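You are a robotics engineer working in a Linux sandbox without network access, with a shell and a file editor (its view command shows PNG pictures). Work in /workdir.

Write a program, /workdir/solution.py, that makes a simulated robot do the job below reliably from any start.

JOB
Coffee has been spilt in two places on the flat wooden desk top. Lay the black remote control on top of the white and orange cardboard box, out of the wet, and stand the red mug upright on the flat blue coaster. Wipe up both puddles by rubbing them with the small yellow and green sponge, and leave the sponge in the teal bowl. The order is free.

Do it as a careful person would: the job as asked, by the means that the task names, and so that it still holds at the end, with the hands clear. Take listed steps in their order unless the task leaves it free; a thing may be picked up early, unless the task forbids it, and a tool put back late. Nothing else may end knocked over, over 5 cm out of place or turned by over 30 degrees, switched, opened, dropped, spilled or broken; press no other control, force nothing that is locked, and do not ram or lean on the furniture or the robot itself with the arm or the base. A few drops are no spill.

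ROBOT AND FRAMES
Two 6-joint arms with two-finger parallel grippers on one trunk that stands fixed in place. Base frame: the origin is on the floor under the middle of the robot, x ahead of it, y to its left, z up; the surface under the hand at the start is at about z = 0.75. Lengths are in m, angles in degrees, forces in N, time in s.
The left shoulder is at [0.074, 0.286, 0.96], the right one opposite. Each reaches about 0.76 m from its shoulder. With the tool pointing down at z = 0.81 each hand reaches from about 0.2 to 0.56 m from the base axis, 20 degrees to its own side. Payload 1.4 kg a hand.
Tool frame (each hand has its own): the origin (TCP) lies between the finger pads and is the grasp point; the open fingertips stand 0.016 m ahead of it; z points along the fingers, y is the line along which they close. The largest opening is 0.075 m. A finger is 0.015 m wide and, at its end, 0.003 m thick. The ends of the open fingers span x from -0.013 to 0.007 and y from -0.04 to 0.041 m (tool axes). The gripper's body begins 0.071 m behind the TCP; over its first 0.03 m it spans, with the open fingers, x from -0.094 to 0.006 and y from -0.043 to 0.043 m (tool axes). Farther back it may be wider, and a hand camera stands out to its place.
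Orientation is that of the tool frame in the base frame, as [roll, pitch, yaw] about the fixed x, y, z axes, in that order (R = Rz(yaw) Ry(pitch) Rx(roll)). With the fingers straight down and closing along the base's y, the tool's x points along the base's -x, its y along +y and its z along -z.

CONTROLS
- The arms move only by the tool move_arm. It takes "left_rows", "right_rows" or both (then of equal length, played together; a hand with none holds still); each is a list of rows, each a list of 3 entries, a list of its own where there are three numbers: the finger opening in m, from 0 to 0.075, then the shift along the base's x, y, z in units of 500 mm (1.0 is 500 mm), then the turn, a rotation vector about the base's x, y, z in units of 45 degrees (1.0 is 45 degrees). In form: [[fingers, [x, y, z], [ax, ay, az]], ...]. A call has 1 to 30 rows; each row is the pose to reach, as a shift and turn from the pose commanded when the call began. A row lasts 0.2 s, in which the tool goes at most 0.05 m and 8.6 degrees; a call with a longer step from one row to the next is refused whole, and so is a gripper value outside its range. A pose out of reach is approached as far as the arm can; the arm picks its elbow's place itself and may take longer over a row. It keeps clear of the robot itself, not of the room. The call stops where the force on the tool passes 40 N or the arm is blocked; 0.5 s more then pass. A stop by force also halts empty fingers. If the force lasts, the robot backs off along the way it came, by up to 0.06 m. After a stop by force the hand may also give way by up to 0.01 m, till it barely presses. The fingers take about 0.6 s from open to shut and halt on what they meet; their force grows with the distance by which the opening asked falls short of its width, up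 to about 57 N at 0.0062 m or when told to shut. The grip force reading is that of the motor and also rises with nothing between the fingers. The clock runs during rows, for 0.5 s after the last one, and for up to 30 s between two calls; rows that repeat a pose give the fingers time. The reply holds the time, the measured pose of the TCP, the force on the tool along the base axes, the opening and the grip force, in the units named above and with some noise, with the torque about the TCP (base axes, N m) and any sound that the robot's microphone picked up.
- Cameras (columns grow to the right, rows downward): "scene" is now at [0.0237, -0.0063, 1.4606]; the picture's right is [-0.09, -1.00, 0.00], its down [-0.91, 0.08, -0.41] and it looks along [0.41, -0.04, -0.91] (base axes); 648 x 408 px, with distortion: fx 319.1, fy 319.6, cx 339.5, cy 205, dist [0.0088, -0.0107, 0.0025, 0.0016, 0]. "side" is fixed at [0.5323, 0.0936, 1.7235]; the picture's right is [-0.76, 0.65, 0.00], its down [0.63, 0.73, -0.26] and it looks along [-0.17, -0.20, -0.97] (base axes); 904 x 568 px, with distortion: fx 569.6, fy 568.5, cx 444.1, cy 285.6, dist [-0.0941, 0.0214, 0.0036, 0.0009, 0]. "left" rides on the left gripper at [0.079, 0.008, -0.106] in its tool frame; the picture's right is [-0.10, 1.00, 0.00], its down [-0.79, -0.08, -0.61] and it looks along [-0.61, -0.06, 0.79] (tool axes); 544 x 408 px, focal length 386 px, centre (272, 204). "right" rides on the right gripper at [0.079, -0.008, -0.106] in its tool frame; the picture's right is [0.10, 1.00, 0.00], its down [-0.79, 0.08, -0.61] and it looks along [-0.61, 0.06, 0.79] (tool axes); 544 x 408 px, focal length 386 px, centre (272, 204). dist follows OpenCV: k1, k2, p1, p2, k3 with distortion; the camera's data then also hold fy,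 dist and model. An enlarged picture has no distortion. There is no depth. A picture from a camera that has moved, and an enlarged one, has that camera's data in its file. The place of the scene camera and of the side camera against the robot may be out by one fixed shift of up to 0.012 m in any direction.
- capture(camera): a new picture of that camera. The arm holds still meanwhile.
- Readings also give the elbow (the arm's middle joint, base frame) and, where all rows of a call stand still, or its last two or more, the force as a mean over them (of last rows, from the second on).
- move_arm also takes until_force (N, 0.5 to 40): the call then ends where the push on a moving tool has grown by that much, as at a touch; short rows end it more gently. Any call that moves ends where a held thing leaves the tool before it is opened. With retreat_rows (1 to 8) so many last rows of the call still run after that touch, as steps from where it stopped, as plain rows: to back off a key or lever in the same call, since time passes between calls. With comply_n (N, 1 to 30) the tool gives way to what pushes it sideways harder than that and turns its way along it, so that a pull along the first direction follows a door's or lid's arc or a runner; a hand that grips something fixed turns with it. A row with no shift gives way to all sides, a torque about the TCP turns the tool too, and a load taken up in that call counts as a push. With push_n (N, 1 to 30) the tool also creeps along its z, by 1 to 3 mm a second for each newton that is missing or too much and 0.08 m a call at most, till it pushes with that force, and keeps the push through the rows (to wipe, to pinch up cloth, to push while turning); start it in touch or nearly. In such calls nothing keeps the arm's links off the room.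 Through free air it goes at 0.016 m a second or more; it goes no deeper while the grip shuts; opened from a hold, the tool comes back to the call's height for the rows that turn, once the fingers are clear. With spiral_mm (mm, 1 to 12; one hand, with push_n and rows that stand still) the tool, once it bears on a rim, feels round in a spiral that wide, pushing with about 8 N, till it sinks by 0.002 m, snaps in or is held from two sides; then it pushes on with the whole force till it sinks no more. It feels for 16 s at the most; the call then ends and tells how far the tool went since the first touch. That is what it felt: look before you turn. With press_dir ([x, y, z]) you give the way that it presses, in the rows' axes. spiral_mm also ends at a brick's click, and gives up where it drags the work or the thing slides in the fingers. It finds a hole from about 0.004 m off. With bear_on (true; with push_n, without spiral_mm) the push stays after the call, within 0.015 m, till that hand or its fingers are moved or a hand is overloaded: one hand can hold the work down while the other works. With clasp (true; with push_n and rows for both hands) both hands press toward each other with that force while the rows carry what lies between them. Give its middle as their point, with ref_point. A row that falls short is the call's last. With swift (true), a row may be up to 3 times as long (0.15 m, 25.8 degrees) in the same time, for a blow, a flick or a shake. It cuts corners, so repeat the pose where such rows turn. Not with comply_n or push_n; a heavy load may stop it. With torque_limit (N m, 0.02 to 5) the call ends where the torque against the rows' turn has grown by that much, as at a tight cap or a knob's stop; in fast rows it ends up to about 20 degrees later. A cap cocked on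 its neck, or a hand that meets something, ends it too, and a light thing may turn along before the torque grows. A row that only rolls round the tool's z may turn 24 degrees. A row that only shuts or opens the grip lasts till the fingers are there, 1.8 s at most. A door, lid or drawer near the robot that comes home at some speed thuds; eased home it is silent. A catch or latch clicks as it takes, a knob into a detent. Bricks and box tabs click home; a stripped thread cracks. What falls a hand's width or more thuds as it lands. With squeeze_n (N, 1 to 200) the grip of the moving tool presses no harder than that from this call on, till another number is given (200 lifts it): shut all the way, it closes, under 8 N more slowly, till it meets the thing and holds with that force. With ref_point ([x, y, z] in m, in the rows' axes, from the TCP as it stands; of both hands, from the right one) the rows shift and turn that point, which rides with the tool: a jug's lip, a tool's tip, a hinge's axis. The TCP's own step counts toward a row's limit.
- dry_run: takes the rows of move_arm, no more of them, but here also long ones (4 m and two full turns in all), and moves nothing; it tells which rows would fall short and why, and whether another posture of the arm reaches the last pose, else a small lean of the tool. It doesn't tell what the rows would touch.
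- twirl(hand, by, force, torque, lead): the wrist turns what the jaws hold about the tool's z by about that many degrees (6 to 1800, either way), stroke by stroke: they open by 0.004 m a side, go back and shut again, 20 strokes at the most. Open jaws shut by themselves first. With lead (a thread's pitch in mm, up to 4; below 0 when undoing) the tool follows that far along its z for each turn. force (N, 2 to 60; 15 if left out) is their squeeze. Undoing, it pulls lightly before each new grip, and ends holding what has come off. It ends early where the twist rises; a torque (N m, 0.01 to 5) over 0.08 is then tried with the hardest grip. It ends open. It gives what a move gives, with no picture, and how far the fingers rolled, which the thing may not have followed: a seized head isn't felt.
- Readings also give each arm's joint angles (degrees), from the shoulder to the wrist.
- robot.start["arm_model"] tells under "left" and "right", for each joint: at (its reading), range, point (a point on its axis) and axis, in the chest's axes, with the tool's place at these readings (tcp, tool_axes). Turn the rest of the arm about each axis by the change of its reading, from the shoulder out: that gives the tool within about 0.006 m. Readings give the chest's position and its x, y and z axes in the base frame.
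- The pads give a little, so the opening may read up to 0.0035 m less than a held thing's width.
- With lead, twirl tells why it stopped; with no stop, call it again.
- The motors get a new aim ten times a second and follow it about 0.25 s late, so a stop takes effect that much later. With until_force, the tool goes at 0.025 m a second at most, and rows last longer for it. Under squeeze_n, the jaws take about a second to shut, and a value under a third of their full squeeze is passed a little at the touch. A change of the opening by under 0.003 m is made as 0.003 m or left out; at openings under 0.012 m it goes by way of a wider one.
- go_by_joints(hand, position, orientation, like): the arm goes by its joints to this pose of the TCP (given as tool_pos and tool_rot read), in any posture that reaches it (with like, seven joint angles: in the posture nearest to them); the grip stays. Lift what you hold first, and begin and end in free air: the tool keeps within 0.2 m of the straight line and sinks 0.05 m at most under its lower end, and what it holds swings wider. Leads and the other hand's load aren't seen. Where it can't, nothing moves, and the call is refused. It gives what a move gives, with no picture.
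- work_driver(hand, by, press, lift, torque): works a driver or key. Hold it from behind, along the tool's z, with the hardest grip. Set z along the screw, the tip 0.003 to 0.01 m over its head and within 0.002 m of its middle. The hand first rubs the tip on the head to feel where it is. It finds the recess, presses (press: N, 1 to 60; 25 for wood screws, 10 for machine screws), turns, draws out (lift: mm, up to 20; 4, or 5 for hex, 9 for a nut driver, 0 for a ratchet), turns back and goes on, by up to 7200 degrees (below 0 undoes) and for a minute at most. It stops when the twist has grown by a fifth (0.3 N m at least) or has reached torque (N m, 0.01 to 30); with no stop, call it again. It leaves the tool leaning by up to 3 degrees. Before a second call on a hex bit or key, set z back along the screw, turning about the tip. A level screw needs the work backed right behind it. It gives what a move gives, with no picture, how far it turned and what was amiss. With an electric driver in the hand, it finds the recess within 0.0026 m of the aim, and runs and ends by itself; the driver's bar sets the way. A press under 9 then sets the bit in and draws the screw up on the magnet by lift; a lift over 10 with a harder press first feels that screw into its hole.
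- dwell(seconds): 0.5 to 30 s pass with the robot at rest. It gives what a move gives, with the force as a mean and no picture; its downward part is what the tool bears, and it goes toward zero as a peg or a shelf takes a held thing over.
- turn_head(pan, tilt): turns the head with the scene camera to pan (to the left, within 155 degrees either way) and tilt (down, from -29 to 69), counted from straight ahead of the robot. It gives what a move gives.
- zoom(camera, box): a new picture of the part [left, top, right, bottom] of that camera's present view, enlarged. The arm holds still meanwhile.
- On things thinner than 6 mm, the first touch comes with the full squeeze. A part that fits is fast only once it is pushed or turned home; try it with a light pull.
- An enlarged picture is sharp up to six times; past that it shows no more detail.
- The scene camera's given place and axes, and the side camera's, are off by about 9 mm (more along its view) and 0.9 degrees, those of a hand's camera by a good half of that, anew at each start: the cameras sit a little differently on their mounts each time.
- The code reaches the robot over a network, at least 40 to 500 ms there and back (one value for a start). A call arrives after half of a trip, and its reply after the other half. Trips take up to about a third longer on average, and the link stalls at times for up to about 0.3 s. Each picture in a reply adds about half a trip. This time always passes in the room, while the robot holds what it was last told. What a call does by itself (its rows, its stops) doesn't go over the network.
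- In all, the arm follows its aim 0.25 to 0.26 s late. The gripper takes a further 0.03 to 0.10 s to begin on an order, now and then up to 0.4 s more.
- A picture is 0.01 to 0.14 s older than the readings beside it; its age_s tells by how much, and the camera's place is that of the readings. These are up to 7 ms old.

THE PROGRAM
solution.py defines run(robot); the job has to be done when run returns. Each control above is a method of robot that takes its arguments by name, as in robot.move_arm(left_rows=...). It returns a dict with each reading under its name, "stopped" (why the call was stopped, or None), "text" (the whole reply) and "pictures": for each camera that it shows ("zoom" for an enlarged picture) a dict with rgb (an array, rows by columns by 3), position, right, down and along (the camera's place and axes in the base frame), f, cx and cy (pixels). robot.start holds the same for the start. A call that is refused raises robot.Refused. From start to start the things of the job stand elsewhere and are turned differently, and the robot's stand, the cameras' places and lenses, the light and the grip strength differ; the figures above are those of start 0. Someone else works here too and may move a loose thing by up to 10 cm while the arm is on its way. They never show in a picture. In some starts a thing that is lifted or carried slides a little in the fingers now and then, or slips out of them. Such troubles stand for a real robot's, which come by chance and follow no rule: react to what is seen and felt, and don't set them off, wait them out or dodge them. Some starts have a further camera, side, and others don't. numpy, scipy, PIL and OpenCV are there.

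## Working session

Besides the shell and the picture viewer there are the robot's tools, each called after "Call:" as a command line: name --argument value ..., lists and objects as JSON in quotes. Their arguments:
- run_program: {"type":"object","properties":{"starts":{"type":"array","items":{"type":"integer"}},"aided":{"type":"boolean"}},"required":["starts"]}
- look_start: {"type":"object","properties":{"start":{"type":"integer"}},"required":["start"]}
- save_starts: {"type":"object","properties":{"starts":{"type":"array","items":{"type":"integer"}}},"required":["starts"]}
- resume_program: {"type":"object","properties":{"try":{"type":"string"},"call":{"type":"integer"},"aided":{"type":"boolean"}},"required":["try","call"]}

Start 0 reads:
time: 0.0
left_tool_pos: [0.2644, 0.061, 1.0053]
left_tool_rot: [-179.4, -0.3, 179.8]
left_force: [0.2, 0.3, 1.0]
left_moment: [0.01, -0.02, 0.0]
left_width: 0.075
left_gripper_force: 0.1
left_joint angles: [43.6, 16.2, 0.0, 80.2, 83.4, 89.4, 43.4]
left_elbow: [0.128, 0.2351, 1.2131]
right_tool_pos: [0.3446, -0.2348, 0.9828]
right_tool_rot: [179.6, 0.1, 180.0]
right_force: [0.5, 0.1, 0.3]
right_moment: [0.03, -0.01, 0.02]
right_width: 0.075
right_gripper_force: 0.1
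right_joint angles: [11.0, 13.7, 0.0, 88.6, 77.6, 89.6, 11.1]
right_elbow: [0.1411, -0.2839, 1.2169]
chest position: [-0.0, 0.0, 0.9602]
chest axes: [[1.0, -0.0002, 0.0], [0.0002, 1.0, 0.0], [0.0, 0.0, 1.0]]
head pan, tilt: [-5.1, 65.7]
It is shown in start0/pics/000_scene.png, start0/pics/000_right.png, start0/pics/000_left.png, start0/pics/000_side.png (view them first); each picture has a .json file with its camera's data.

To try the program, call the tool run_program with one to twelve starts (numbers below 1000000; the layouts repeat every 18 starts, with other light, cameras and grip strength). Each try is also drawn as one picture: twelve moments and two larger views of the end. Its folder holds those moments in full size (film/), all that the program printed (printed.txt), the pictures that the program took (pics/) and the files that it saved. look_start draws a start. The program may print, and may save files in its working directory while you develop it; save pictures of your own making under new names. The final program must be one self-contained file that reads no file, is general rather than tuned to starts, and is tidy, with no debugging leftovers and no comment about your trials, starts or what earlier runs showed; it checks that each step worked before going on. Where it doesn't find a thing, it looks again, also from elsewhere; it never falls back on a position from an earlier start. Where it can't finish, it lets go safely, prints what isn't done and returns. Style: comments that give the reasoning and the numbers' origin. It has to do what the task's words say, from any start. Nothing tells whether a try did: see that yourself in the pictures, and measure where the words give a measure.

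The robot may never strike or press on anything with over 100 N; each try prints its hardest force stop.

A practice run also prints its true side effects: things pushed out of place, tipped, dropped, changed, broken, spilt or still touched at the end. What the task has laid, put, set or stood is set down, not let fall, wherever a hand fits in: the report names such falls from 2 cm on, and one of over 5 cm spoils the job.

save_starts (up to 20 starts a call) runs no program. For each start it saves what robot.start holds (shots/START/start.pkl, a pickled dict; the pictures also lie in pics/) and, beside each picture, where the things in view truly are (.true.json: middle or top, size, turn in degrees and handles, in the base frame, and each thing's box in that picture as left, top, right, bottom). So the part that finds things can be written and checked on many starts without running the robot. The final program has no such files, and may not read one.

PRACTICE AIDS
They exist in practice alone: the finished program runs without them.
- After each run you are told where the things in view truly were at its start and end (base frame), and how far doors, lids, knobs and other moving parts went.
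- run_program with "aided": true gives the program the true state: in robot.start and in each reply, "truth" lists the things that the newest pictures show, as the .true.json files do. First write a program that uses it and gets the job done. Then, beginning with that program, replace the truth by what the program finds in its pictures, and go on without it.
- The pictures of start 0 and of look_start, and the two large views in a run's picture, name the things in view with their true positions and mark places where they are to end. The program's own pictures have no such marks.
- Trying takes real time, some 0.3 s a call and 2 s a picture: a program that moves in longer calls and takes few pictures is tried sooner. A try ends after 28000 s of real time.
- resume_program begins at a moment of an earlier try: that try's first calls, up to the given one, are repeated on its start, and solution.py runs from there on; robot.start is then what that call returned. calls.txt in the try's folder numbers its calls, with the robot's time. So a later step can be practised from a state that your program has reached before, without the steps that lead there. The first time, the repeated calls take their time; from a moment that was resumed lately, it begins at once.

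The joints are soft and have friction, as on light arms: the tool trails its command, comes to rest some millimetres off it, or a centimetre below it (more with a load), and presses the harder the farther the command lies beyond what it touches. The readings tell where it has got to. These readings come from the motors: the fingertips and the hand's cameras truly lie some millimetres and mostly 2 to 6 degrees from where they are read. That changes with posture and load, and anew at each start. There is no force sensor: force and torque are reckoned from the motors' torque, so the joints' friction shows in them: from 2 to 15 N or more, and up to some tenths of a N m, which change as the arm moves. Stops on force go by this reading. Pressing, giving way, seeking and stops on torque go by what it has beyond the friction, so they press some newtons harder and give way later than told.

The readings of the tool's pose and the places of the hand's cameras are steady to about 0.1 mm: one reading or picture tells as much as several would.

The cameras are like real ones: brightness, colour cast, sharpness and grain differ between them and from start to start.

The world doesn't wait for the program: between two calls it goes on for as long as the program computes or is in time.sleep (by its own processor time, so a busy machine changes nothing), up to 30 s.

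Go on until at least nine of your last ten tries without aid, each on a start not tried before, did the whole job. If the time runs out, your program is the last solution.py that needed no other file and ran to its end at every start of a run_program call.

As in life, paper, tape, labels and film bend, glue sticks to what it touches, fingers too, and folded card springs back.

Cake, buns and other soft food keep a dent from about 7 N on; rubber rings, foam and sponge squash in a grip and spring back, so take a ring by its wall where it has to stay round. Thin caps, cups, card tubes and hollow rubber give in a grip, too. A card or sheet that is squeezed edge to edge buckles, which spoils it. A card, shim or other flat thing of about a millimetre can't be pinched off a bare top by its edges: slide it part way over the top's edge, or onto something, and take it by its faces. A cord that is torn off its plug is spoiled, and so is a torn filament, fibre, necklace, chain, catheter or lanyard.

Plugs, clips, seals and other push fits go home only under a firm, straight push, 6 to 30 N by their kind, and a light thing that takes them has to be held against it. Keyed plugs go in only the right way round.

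```bash
cd /workdir; ls -laR . | head -50; cat start0/pics/*.json; nproc; free -g; python3 -c "import cv2, numpy, scipy, sys; print(cv2.__version__, numpy.__version__, scipy.__version__, sys.version)"
```

```text
.:
total 16
drwxr-xr-x  4 agent agent 4096 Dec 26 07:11 .
drwxr-xr-x 22 root  root  4096 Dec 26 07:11 ..
drwxr-xr-x  2 agent agent 4096 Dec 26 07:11 pics
drwxr-xr-x  3 agent agent 4096 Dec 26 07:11 start0

./pics:
total 8
drwxr-xr-x 2 agent agent 4096 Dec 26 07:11 .
drwxr-xr-x 4 agent agent 4096 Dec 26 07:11 ..

./start0:
total 12
drwxr-xr-x 3 agent agent 4096 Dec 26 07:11 .
drwxr-xr-x 4 agent agent 4096 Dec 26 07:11 ..
drwxr-xr-x 2 agent agent 4096 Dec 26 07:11 pics

./start0/pics:
total 1792
drwxr-xr-x 2 agent agent   4096 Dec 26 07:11 .
drwxr-xr-x 3 agent agent   4096 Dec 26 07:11 ..
-rw-r--r-- 1 agent agent    200 Jan  1  1970 000_left.json
-rw-r--r-- 1 agent agent 332533 Jan  1  1970 000_left.png
-rw-r--r-- 1 agent agent    198 Jan  1  1970 000_right.json
-rw-r--r-- 1 agent agent 267656 Jan  1  1970 000_right.png
-rw-r--r-- 1 agent agent    277 Jan  1  1970 000_scene.json
-rw-r--r-- 1 agent agent 417767 Jan  1  1970 000_scene.png
-rw-r--r-- 1 agent agent    276 Jan  1  1970 000_side.json
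-rw-r--r-- 1 agent agent 782804 Jan  1  1970 000_side.png
{"position": [0.1864, 0.0701, 1.1127], "right": [0.1013, 0.9948, -0.0108], "down": [0.7899, -0.0739, 0.6087], "along": [0.6047, -0.0701, -0.7933], "f": 385.5, "cx": 272.0, "cy": 204.0, "age_s": 0.098}{"position": [0.2645, -0.243, 1.0896], "right": [-0.0966, 0.9953, 0.0068], "down": [0.7862, 0.0721, 0.6137], "along": [0.6104, 0.0646, -0.7895], "f": 385.5, "cx": 272.0, "cy": 204.0, "age_s": 0.106}{"position": [0.0237, -0.0063, 1.4606], "right": [-0.0896, -0.996, 0.0], "down": [-0.9079, 0.0817, -0.4111], "along": [0.4095, -0.0368, -0.9116], "f": 319.1, "cx": 339.5, "cy": 205.0, "fy": 319.6, "dist": [0.0088, -0.0107, 0.0025, 0.0016, 0], "model": "radial", "age_s": 0.107}{"position": [0.5323, 0.0936, 1.7235], "right": [-0.7609, 0.6488, 0.0], "down": [0.6266, 0.7349, -0.2595], "along": [-0.1684, -0.1975, -0.9657], "f": 569.6, "cx": 444.1, "cy": 285.6, "fy": 568.5, "dist": [-0.0941, 0.0214, 0.0036, 0.0009, 0], "model": "radial", "age_s": 0.098}2
               total        used        free      shared  buff/cache   available
Mem:               3           0           3           0           0           3
Swap:              0           0           0
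4.12.0 2.3.5 1.16.1 3.13.15 (main, Aug  5 2026, 12:25:43) [GCC 15.3.0]
```

View /workdir/start0/pics/000_scene.png

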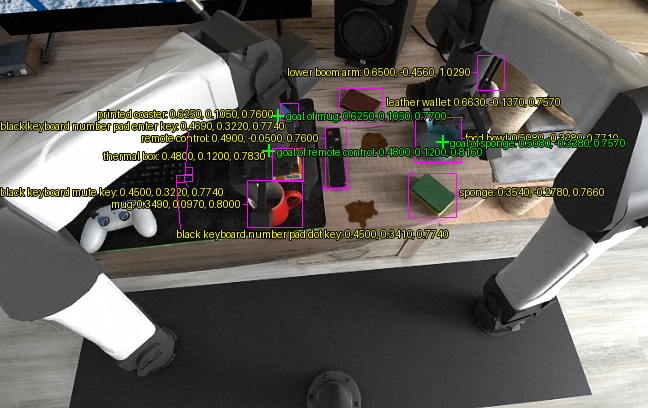

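View /workdir/start0/pics/000_side.png

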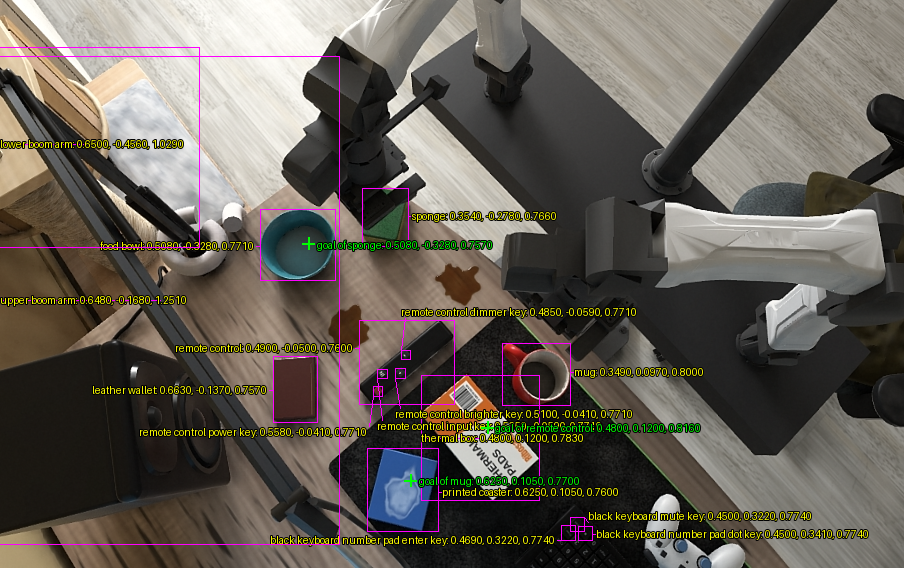

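View /workdir/start0/pics/000_left.png

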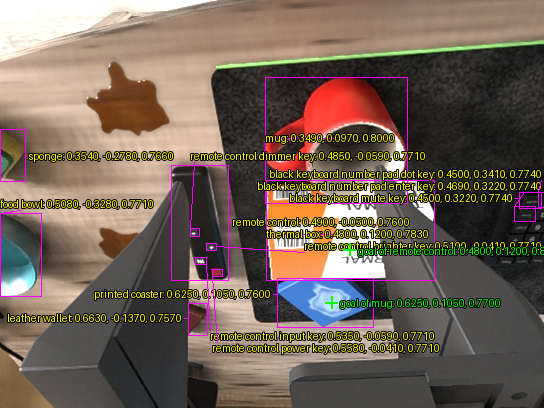

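View /workdir/start0/pics/000_right.png

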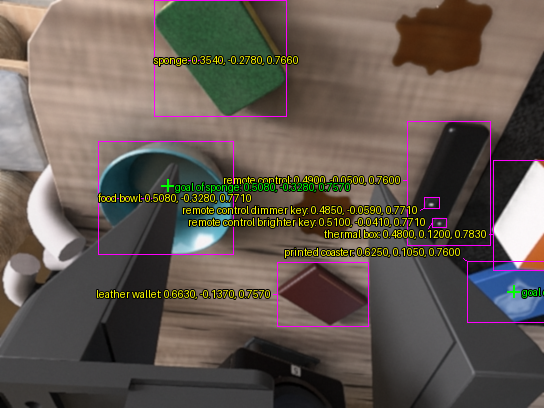

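Call:
save_starts --starts '[0,1,2,3,4,5,6,7,8,9,10,11,12,13,14,15,16,17]'

```text
shots/0: start.pkl, pics/000_scene.true.json, pics/000_right.true.json, pics/000_left.true.json, pics/000_side.true.json
shots/1: start.pkl, pics/000_scene.true.json, pics/000_right.true.json, pics/000_left.true.json, pics/000_side.true.json
shots/2: start.pkl, pics/000_scene.true.json, pics/000_right.true.json, pics/000_left.true.json, pics/000_side.true.json
shots/3: start.pkl, pics/000_scene.true.json, pics/000_right.true.json, pics/000_left.true.json, pics/000_side.true.json
shots/4: start.pkl, pics/000_scene.true.json, pics/000_right.true.json, pics/000_left.true.json, pics/000_side.true.json
shots/5: start.pkl, pics/000_scene.true.json, pics/000_right.true.json, pics/000_left.true.json, pics/000_side.true.json
shots/6: start.pkl, pics/000_scene.true.json, pics/000_right.true.json, pics/000_left.true.json, pics/000_side.true.json
shots/7: start.pkl, pics/000_scene.true.json, pics/000_right.true.json, pics/000_left.true.json, pics/000_side.true.json
shots/8: start.pkl, pics/000_scene.true.json, pics/000_right.true.json, pics/000_left.true.json, pics/000_side.true.json
shots/9: start.pkl, pics/000_scene.true.json, pics/000_right.true.json, pics/000_left.true.json, pics/000_side.true.json
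shots/10: start.pkl, pics/000_scene.true.json, pics/000_right.true.json, pics/000_left.true.json, pics/000_side.true.json
shots/11: start.pkl, pics/000_scene.true.json, pics/000_right.true.json, pics/000_left.true.json, pics/000_side.true.json
shots/12: start.pkl, pics/000_scene.true.json, pics/000_right.true.json, pics/000_left.true.json, pics/000_side.true.json
shots/13: start.pkl, pics/000_scene.true.json, pics/000_right.true.json, pics/000_left.true.json, pics/000_side.true.json
shots/14: start.pkl, pics/000_scene.true.json, pics/000_right.true.json, pics/000_left.true.json, pics/000_side.true.json
shots/15: start.pkl, pics/000_scene.true.json, pics/000_right.true.json, pics/000_left.true.json, pics/000_side.true.json
shots/16: start.pkl, pics/000_scene.true.json, pics/000_right.true.json, pics/000_left.true.json, pics/000_side.true.json
shots/17: start.pkl, pics/000_scene.true.json, pics/000_right.true.json, pics/000_left.true.json, pics/000_side.true.json
```

```bash
cd /workdir; ls -R shots/0; python3 - <<'E'
import pickle, json, numpy as np
s=pickle.load(open('shots/0/start.pkl','rb'))
def show(d,ind=0):
    for k,v in d.items():
        if isinstance(v,dict):
            print(' '*ind+str(k)+':'); show(v,ind+2)
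        elif isinstance(v,np.ndarray): print(' '*ind+str(k),v.shape,v.dtype)
        else: print(' '*ind+str(k),repr(v))
show(s)
for c in ['scene','side','left','right']:
    print(c); print(open(f'shots/0/pics/000_{c}.true.json').read())
E
```

```text
shots/0:
pics
start.pkl

shots/0/pics:
000_left.json
000_left.png
000_left.true.json
000_right.json
000_right.png
000_right.true.json
000_scene.json
000_scene.png
000_scene.true.json
000_side.json
000_side.png
000_side.true.json
stopped None
text 'time: 0.0\nleft_tool_pos: [0.2644, 0.061, 1.0053]\nleft_tool_rot: [-179.4, -0.3, 179.8]\nleft_force: [0.2, 0.3, 1.0]\nleft_moment: [0.01, -0.02, 0.0]\nleft_width: 0.075\nleft_gripper_force: 0.1\nleft_joint angles: [43.6, 16.2, 0.0, 80.2, 83.4, 89.4, 43.4]\nleft_elbow: [0.128, 0.2351, 1.2131]\nright_tool_pos: [0.3446, -0.2348, 0.9828]\nright_tool_rot: [179.6, 0.1, 180.0]\nright_force: [0.5, 0.1, 0.3]\nright_moment: [0.03, -0.01, 0.02]\nright_width: 0.075\nright_gripper_force: 0.1\nright_joint angles: [11.0, 13.7, 0.0, 88.6, 77.6, 89.6, 11.1]\nright_elbow: [0.1411, -0.2839, 1.2169]\nchest position: [-0.0, 0.0, 0.9602]\nchest axes: [[1.0, -0.0002, 0.0], [0.0002, 1.0, 0.0], [0.0, 0.0, 1.0]]\nhead pan, tilt: [-5.1, 65.7]'
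time 0.0
left_tool_pos [0.2644, 0.061, 1.0053]
left_tool_rot [-179.4, -0.3, 179.8]
left_force [0.2, 0.3, 1.0]
left_moment [0.01, -0.02, 0.0]
left_width 0.075
left_gripper_force 0.1
left_joint angles [43.6, 16.2, 0.0, 80.2, 83.4, 89.4, 43.4]
left_elbow [0.128, 0.2351, 1.2131]
right_tool_pos [0.3446, -0.2348, 0.9828]
right_tool_rot [179.6, 0.1, 180.0]
right_force [0.5, 0.1, 0.3]
right_moment [0.03, -0.01, 0.02]
right_width 0.075
right_gripper_force 0.1
right_joint angles [11.0, 13.7, 0.0, 88.6, 77.6, 89.6, 11.1]
right_elbow [0.1411, -0.2839, 1.2169]
chest position [-0.0, 0.0, 0.9602]
chest axes [[1.0, -0.0002, 0.0], [0.0002, 1.0, 0.0], [0.0, 0.0, 1.0]]
head pan, tilt [-5.1, 65.7]
pictures:
  scene:
    position (3,) float64
    right (3,) float64
    down (3,) float64
    along (3,) float64
    f 319.1
    cx 339.5
    cy 205.0
    fy 319.6
    dist (5,) float64
    model 'radial'
    age_s 0.107
    rgb (408, 648, 3) uint8
  right:
    position (3,) float64
    right (3,) float64
    down (3,) float64
    along (3,) float64
    f 385.5
    cx 272.0
    cy 204.0
    age_s 0.106
    rgb (408, 544, 3) uint8
  left:
    position (3,) float64
    right (3,) float64
    down (3,) float64
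    along (3,) float64
    f 385.5
    cx 272.0
    cy 204.0
    age_s 0.098
    rgb (408, 544, 3) uint8
  side:
    position (3,) float64
    right (3,) float64
    down (3,) float64
    along (3,) float64
    f 569.6
    cx 444.1
    cy 285.6
    fy 568.5
    dist (5,) float64
    model 'radial'
    age_s 0.098
    rgb (568, 904, 3) uint8
arm_model:
  left:
    at [43.61, 16.23, 0.0, 80.23, 83.35, 89.38, 43.41]
    range [[-148.0, 173.0], [-88.0, 118.0], [0.0, 0.0], [2.0, 175.0], [-88.0, 88.0], [2.0, 178.0], [-118.0, 118.0]]
    point [[0.06, 0.3, -0.0409], [0.0745, 0.2862, 0.0], [0.0745, 0.2862, 0.0], [0.1279, 0.2353, 0.2535], [0.309, 0.0627, 0.2855], [0.3378, 0.0353, 0.2117], [0.3091, 0.0622, 0.1762]]
    axis [[0.0, 0.0, -1.0], [0.6897, 0.7241, 0.0], [0.0, 0.0, 0.0], [0.6897, 0.7241, 0.0], [0.6897, 0.7241, 0.0], [0.7241, -0.6897, 0.0032], [0.0051, 0.01, 0.9999]]
    slides [False, False, False, False, False, False, False]
    tcp [0.2644, 0.0611, 0.0455]
    tool_axes [[-1.0, 0.0035, 0.0051], [0.0034, 0.9999, -0.01], [-0.0051, -0.01, -0.9999]]
  right:
    at [11.04, 13.68, 0.0, 88.56, 77.58, 89.62, 11.07]
    range [[-148.0, 173.0], [-88.0, 118.0], [0.0, 0.0], [2.0, 175.0], [-88.0, 88.0], [2.0, 178.0], [-118.0, 118.0]]
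    point [[0.06, -0.3, -0.0409], [0.0796, -0.2961, 0.0], [0.0796, -0.2961, 0.0], [0.1409, -0.2842, 0.2565], [0.3884, -0.2359, 0.2632], [0.4274, -0.2283, 0.1893], [0.3887, -0.2356, 0.1539]]
    axis [[0.0, 0.0, 1.0], [-0.1915, 0.9815, 0.0], [0.0, 0.0, 0.0], [-0.1915, 0.9815, 0.0], [-0.1915, 0.9815, 0.0], [-0.9815, -0.1915, -0.003], [0.0017, 0.0072, -1.0]]
    slides [False, False, False, False, False, False, False]
    tcp [0.3449, -0.2347, 0.0228]
    tool_axes [[-1.0, 0.0005, -0.0017], [0.0005, 1.0, 0.0072], [0.0017, 0.0072, -1.0]]
scene
{"time_s": 0.0, "things": [{"name": "remote control", "centre": [0.49, -0.05, 0.76], "size": [0.042, 0.18, 0.02], "yaw": -90.0, "tilt": 0, "foot_top_z": [0.75, 0.77], "box": [325, 127, 346, 188]}, {"name": "thermal box", "centre": [0.48, 0.12, 0.783], "size": [0.17, 0.095, 0.06], "yaw": -90.0, "tilt": 0, "foot_top_z": [0.753, 0.813], "box": [272, 148, 303, 181]}, {"name": "mug", "centre": [0.349, 0.097, 0.8], "size": [0.116, 0.078, 0.095], "yaw": -83.0, "tilt": 0, "foot_top_z": [0.753, 0.848], "handles": [[0.355, 0.044, 0.808]], "box": [247, 180, 302, 227]}, {"name": "printed coaster", "centre": [0.625, 0.105, 0.76], "size": [0.11, 0.09, 0.014], "yaw": 37.0, "tilt": 0, "foot_top_z": [0.753, 0.767], "box": [280, 103, 298, 120]}, {"name": "sponge", "centre": [0.354, -0.278, 0.766], "corners": [[0.408, -0.273, 0.753], [0.37, -0.227, 0.753], [0.3, -0.283, 0.779], [0.338, -0.329, 0.753]], "top_z": 0.782, "box": [408, 173, 456, 217]}, {"name": "food bowl", "centre": [0.508, -0.328, 0.771], "size": [0.132, 0.129, 0.041], "yaw": -167.0, "tilt": 0, "foot_top_z": [0.75, 0.791], "box": [415, 117, 461, 162]}, {"name": "remote control dimmer key", "centre": [0.485, -0.059, 0.771], "moves": "slides", "axis": [0.0, 0.0, -1.0], "now": -0.0, "shut_open":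 [0.0, 0.002]}, {"name": "remote control brighter key", "centre": [0.51, -0.041, 0.771], "moves": "slides", "axis": [0.0, 0.0, -1.0], "now": -0.0, "shut_open": [0.0, 0.002]}, {"name": "remote control input key", "centre": [0.535, -0.059, 0.771], "moves": "slides", "axis": [0.0, 0.0, -1.0], "now": -0.0, "shut_open": [0.0, 0.002]}, {"name": "remote control power key", "centre": [0.558, -0.041, 0.771], "moves": "slides", "axis": [0.0, 0.0, -1.0], "now": -0.0, "shut_open": [0.0, 0.002]}, {"name": "lower boom arm", "centre": [0.65, -0.456, 1.029], "moves": "turns", "axis": [1.0, 0.0, 0.0], "pivot": [0.65, -0.466, 0.81], "now": -0.0, "shut_open": [-25.0, 20.0], "box": [477, 55, 504, 90]}, {"name": "black keyboard mute key", "centre": [0.45, 0.322, 0.774], "moves": "slides", "axis": [0.0, 0.0, -1.0], "now": -0.0, "shut_open": [0.0, 0.004], "box": [184, 174, 192, 181]}, {"name": "leather wallet", "centre": [0.663, -0.137, 0.757], "corners": [[0.72, -0.117, 0.756], [0.665, -0.076, 0.758], [0.605, -0.157, 0.756], [0.662, -0.198, 0.756]], "top_z": 0.763, "box": [339, 88, 382, 121]}, {"name": "black keyboard number pad enter key", "centre": [0.469, 0.322, 0.774], "moves": "slides", "axis": [0.0, 0.0, -1.0], "now": -0.0, "shut_open": [0.0, 0.004], "box": [185, 167, 192, 175]}, {"name": "black keyboard number pad dot key", "centre": [0.45, 0.341, 0.774], "moves": "slides", "axis": [0.0, 0.0, -1.0], "now": -0.0, "shut_open": [0.0, 0.004], "box": [176, 175, 184, 182]}, {"name": "upper boom arm", "centre": [0.648, -0.168, 1.251], "handles": [[0.65, -0.066, 1.27]], "moves": "turns", "axis": [1.0, 0.0, 0.0], "pivot": [0.65, -0.441, 1.255], "now": -0.0, "shut_open": [-20.0, 45.0]}]}
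side
{"time_s": 0.0, "things": [{"name": "remote control", "centre": [0.49, -0.05, 0.76], "size": [0.042, 0.18, 0.02], "yaw": -90.0, "tilt": 0, "foot_top_z": [0.75, 0.77], "box": [359, 320, 454, 404]}, {"name": "thermal box", "centre": [0.48, 0.12, 0.783], "size": [0.17, 0.095, 0.06], "yaw": -90.0, "tilt": 0, "foot_top_z": [0.753, 0.813], "box": [421, 375, 539, 500]}, {"name": "mug", "centre": [0.349, 0.097, 0.8], "size": [0.116, 0.078, 0.095], "yaw": -83.0, "tilt": 0, "foot_top_z": [0.753, 0.848], "handles": [[0.355, 0.044, 0.808]], "box": [502, 343, 570, 405]}, {"name": "printed coaster", "centre": [0.625, 0.105, 0.76], "size": [0.11, 0.09, 0.014], "yaw": 37.0, "tilt": 0, "foot_top_z": [0.753, 0.767], "box": [367, 448, 438, 531]}, {"name": "sponge", "centre": [0.354, -0.278, 0.766], "corners": [[0.408, -0.273, 0.753], [0.37, -0.227, 0.753], [0.3, -0.283, 0.779], [0.338, -0.329, 0.753]], "top_z": 0.782, "box": [362, 188, 408, 246]}, {"name": "food bowl", "centre": [0.508, -0.328, 0.771], "size": [0.132, 0.129, 0.041], "yaw": -167.0, "tilt": 0, "foot_top_z": [0.75, 0.791], "box": [260, 209, 335, 280]}, {"name": "remote control dimmer key", "centre": [0.485, -0.059, 0.771], "moves": "slides", "axis": [0.0, 0.0, -1.0], "now": -0.0, "shut_open": [0.0, 0.002], "box": [401, 350, 410, 359]}, {"name": "remote control brighter key", "centre": [0.51, -0.041, 0.771], "moves": "slides", "axis": [0.0, 0.0, -1.0], "now": -0.0, "shut_open": [0.0, 0.002], "box": [395, 368, 405, 378]}, {"name": "remote control input key", "centre": [0.535, -0.059, 0.771], "moves": "slides", "axis": [0.0, 0.0, -1.0], "now": -0.0, "shut_open": [0.0, 0.002], "box": [377, 369, 387, 378]}, {"name": "remote control power key", "centre": [0.558, -0.041, 0.771], "moves": "slides", "axis": [0.0, 0.0, -1.0], "now":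 -0.0, "shut_open": [0.0, 0.002], "box": [373, 386, 382, 396]}, {"name": "lower boom arm", "centre": [0.65, -0.456, 1.029], "moves": "turns", "axis": [1.0, 0.0, 0.0], "pivot": [0.65, -0.466, 0.81], "now": -0.0, "shut_open": [-25.0, 20.0], "box": [-24, 47, 199, 247]}, {"name": "black keyboard mute key", "centre": [0.45, 0.322, 0.774], "moves": "slides", "axis": [0.0, 0.0, -1.0], "now": -0.0, "shut_open": [0.0, 0.004], "box": [570, 517, 584, 531]}, {"name": "leather wallet", "centre": [0.663, -0.137, 0.757], "corners": [[0.72, -0.117, 0.756], [0.665, -0.076, 0.758], [0.605, -0.157, 0.756], [0.662, -0.198, 0.756]], "top_z": 0.763, "box": [273, 356, 317, 422]}, {"name": "black keyboard number pad enter key", "centre": [0.469, 0.322, 0.774], "moves": "slides", "axis": [0.0, 0.0, -1.0], "now": -0.0, "shut_open": [0.0, 0.004], "box": [561, 525, 575, 540]}, {"name": "black keyboard number pad dot key", "centre": [0.45, 0.341, 0.774], "moves": "slides", "axis": [0.0, 0.0, -1.0], "now": -0.0, "shut_open": [0.0, 0.004], "box": [578, 526, 592, 540]}, {"name": "upper boom arm", "centre": [0.648, -0.168, 1.251], "handles": [[0.65, -0.066, 1.27]], "moves": "turns", "axis": [1.0, 0.0, 0.0], "pivot": [0.65, -0.441, 1.255], "now": -0.0, "shut_open": [-20.0, 45.0], "box": [-19, 56, 339, 544]}]}
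left
{"time_s": 0.0, "things": [{"name": "remote control", "centre": [0.49, -0.05, 0.76], "size": [0.042, 0.18, 0.02], "yaw": -90.0, "tilt": 0, "foot_top_z": [0.75, 0.77], "box": [171, 165, 228, 280]}, {"name": "thermal box", "centre": [0.48, 0.12, 0.783], "size": [0.17, 0.095, 0.06], "yaw": -90.0, "tilt": 0, "foot_top_z": [0.753, 0.813], "box": [266, 180, 434, 280]}, {"name": "mug", "centre": [0.349, 0.097, 0.8], "size": [0.116, 0.078, 0.095], "yaw": -83.0, "tilt": 0, "foot_top_z": [0.753, 0.848], "handles": [[0.355, 0.044, 0.808]], "box": [265, 77, 407, 203]}, {"name": "printed coaster", "centre": [0.625, 0.105, 0.76], "size": [0.11, 0.09, 0.014], "yaw": 37.0, "tilt": 0, "foot_top_z": [0.753, 0.767], "box": [277, 278, 373, 327]}, {"name": "sponge", "centre": [0.354, -0.278, 0.766], "corners": [[0.408, -0.273, 0.753], [0.37, -0.227, 0.753], [0.3, -0.283, 0.779], [0.338, -0.329, 0.753]], "top_z": 0.782, "box": [0, 129, 25, 181]}, {"name": "food bowl", "centre": [0.508, -0.328, 0.771], "size": [0.132, 0.129, 0.041], "yaw": -167.0, "tilt": 0, "foot_top_z": [0.75, 0.791], "box": [0, 213, 41, 296]}, {"name": "remote control dimmer key", "centre": [0.485, -0.059, 0.771], "moves": "slides", "axis": [0.0, 0.0, -1.0], "now": -0.0, "shut_open": [0.0, 0.002], "box": [190, 228, 199, 236]}, {"name": "remote control brighter key", "centre": [0.51, -0.041, 0.771], "moves": "slides", "axis": [0.0, 0.0, -1.0], "now": -0.0, "shut_open": [0.0, 0.002], "box": [206, 243, 216, 250]}, {"name": "remote control input key", "centre": [0.535, -0.059, 0.771], "moves": "slides", "axis": [0.0, 0.0, -1.0], "now": -0.0, "shut_open": [0.0, 0.002], "box": [195, 257, 206, 264]}, {"name": "remote control power key", "centre": [0.558, -0.041, 0.771], "moves": "slides", "axis": [0.0, 0.0, -1.0], "now": -0.0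, "shut_open": [0.0, 0.002], "box": [212, 269, 222, 276]}, {"name": "lower boom arm", "centre": [0.65, -0.456, 1.029], "moves": "turns", "axis": [1.0, 0.0, 0.0], "pivot": [0.65, -0.466, 0.81], "now": -0.0, "shut_open": [-25.0, 20.0]}, {"name": "black keyboard mute key", "centre": [0.45, 0.322, 0.774], "moves": "slides", "axis": [0.0, 0.0, -1.0], "now": -0.0, "shut_open": [0.0, 0.004], "box": [519, 192, 541, 208]}, {"name": "leather wallet", "centre": [0.663, -0.137, 0.757], "corners": [[0.72, -0.117, 0.756], [0.665, -0.076, 0.758], [0.605, -0.157, 0.756], [0.662, -0.198, 0.756]], "top_z": 0.763, "box": [188, 303, 207, 335]}, {"name": "black keyboard number pad enter key", "centre": [0.469, 0.322, 0.774], "moves": "slides", "axis": [0.0, 0.0, -1.0], "now": -0.0, "shut_open": [0.0, 0.004], "box": [514, 206, 535, 221]}, {"name": "black keyboard number pad dot key", "centre": [0.45, 0.341, 0.774], "moves": "slides", "axis": [0.0, 0.0, -1.0], "now": -0.0, "shut_open": [0.0, 0.004], "box": [538, 192, 544, 207]}, {"name": "upper boom arm", "centre": [0.648, -0.168, 1.251], "handles": [[0.65, -0.066, 1.27]], "moves": "turns", "axis": [1.0, 0.0, 0.0], "pivot": [0.65, -0.441, 1.255], "now": -0.0, "shut_open": [-20.0, 45.0]}]}
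right
{"time_s": 0.0, "things": [{"name": "remote control", "centre": [0.49, -0.05, 0.76], "size": [0.042, 0.18, 0.02], "yaw": -90.0, "tilt": 0, "foot_top_z": [0.75, 0.77], "box": [407, 121, 490, 245]}, {"name": "thermal box", "centre": [0.48, 0.12, 0.783], "size": [0.17, 0.095, 0.06], "yaw": -90.0, "tilt": 0, "foot_top_z": [0.753, 0.813], "box": [493, 160, 544, 270]}, {"name": "mug", "centre": [0.349, 0.097, 0.8], "size": [0.116, 0.078, 0.095], "yaw": -83.0, "tilt": 0, "foot_top_z": [0.753, 0.848], "handles": [[0.355, 0.044, 0.808]]}, {"name": "printed coaster", "centre": [0.625, 0.105, 0.76], "size": [0.11, 0.09, 0.014], "yaw": 37.0, "tilt": 0, "foot_top_z": [0.753, 0.767], "box": [467, 261, 544, 322]}, {"name": "sponge", "centre": [0.354, -0.278, 0.766], "corners": [[0.408, -0.273, 0.753], [0.37, -0.227, 0.753], [0.3, -0.283, 0.779], [0.338, -0.329, 0.753]], "top_z": 0.782, "box": [154, 0, 286, 116]}, {"name": "food bowl", "centre": [0.508, -0.328, 0.771], "size": [0.132, 0.129, 0.041], "yaw": -167.0, "tilt": 0, "foot_top_z": [0.75, 0.791], "box": [98, 141, 233, 254]}, {"name": "remote control dimmer key", "centre": [0.485, -0.059, 0.771], "moves": "slides", "axis": [0.0, 0.0, -1.0], "now": -0.0, "shut_open": [0.0, 0.002], "box": [424, 197, 439, 208]}, {"name": "remote control brighter key", "centre": [0.51, -0.041, 0.771], "moves": "slides", "axis": [0.0, 0.0, -1.0], "now": -0.0, "shut_open": [0.0, 0.002], "box": [432, 218, 446, 227]}, {"name": "remote control input key", "centre": [0.535, -0.059, 0.771], "moves": "slides", "axis": [0.0, 0.0, -1.0], "now": -0.0, "shut_open": [0.0, 0.002]}, {"name": "remote control power key", "centre": [0.558, -0.041, 0.771], "moves": "slides", "axis": [0.0, 0.0, -1.0], "now": -0.0, "shut_open": [0.0, 0.002]}, {"name": "lower boom arm",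 "centre": [0.65, -0.456, 1.029], "moves": "turns", "axis": [1.0, 0.0, 0.0], "pivot": [0.65, -0.466, 0.81], "now": -0.0, "shut_open": [-25.0, 20.0]}, {"name": "black keyboard mute key", "centre": [0.45, 0.322, 0.774], "moves": "slides", "axis": [0.0, 0.0, -1.0], "now": -0.0, "shut_open": [0.0, 0.004]}, {"name": "leather wallet", "centre": [0.663, -0.137, 0.757], "corners": [[0.72, -0.117, 0.756], [0.665, -0.076, 0.758], [0.605, -0.157, 0.756], [0.662, -0.198, 0.756]], "top_z": 0.763, "box": [277, 262, 368, 326]}, {"name": "black keyboard number pad enter key", "centre": [0.469, 0.322, 0.774], "moves": "slides", "axis": [0.0, 0.0, -1.0], "now": -0.0, "shut_open": [0.0, 0.004]}, {"name": "black keyboard number pad dot key", "centre": [0.45, 0.341, 0.774], "moves": "slides", "axis": [0.0, 0.0, -1.0], "now": -0.0, "shut_open": [0.0, 0.004]}, {"name": "upper boom arm", "centre": [0.648, -0.168, 1.251], "handles": [[0.65, -0.066, 1.27]], "moves": "turns", "axis": [1.0, 0.0, 0.0], "pivot": [0.65, -0.441, 1.255], "now": -0.0, "shut_open": [-20.0, 45.0]}]}
```

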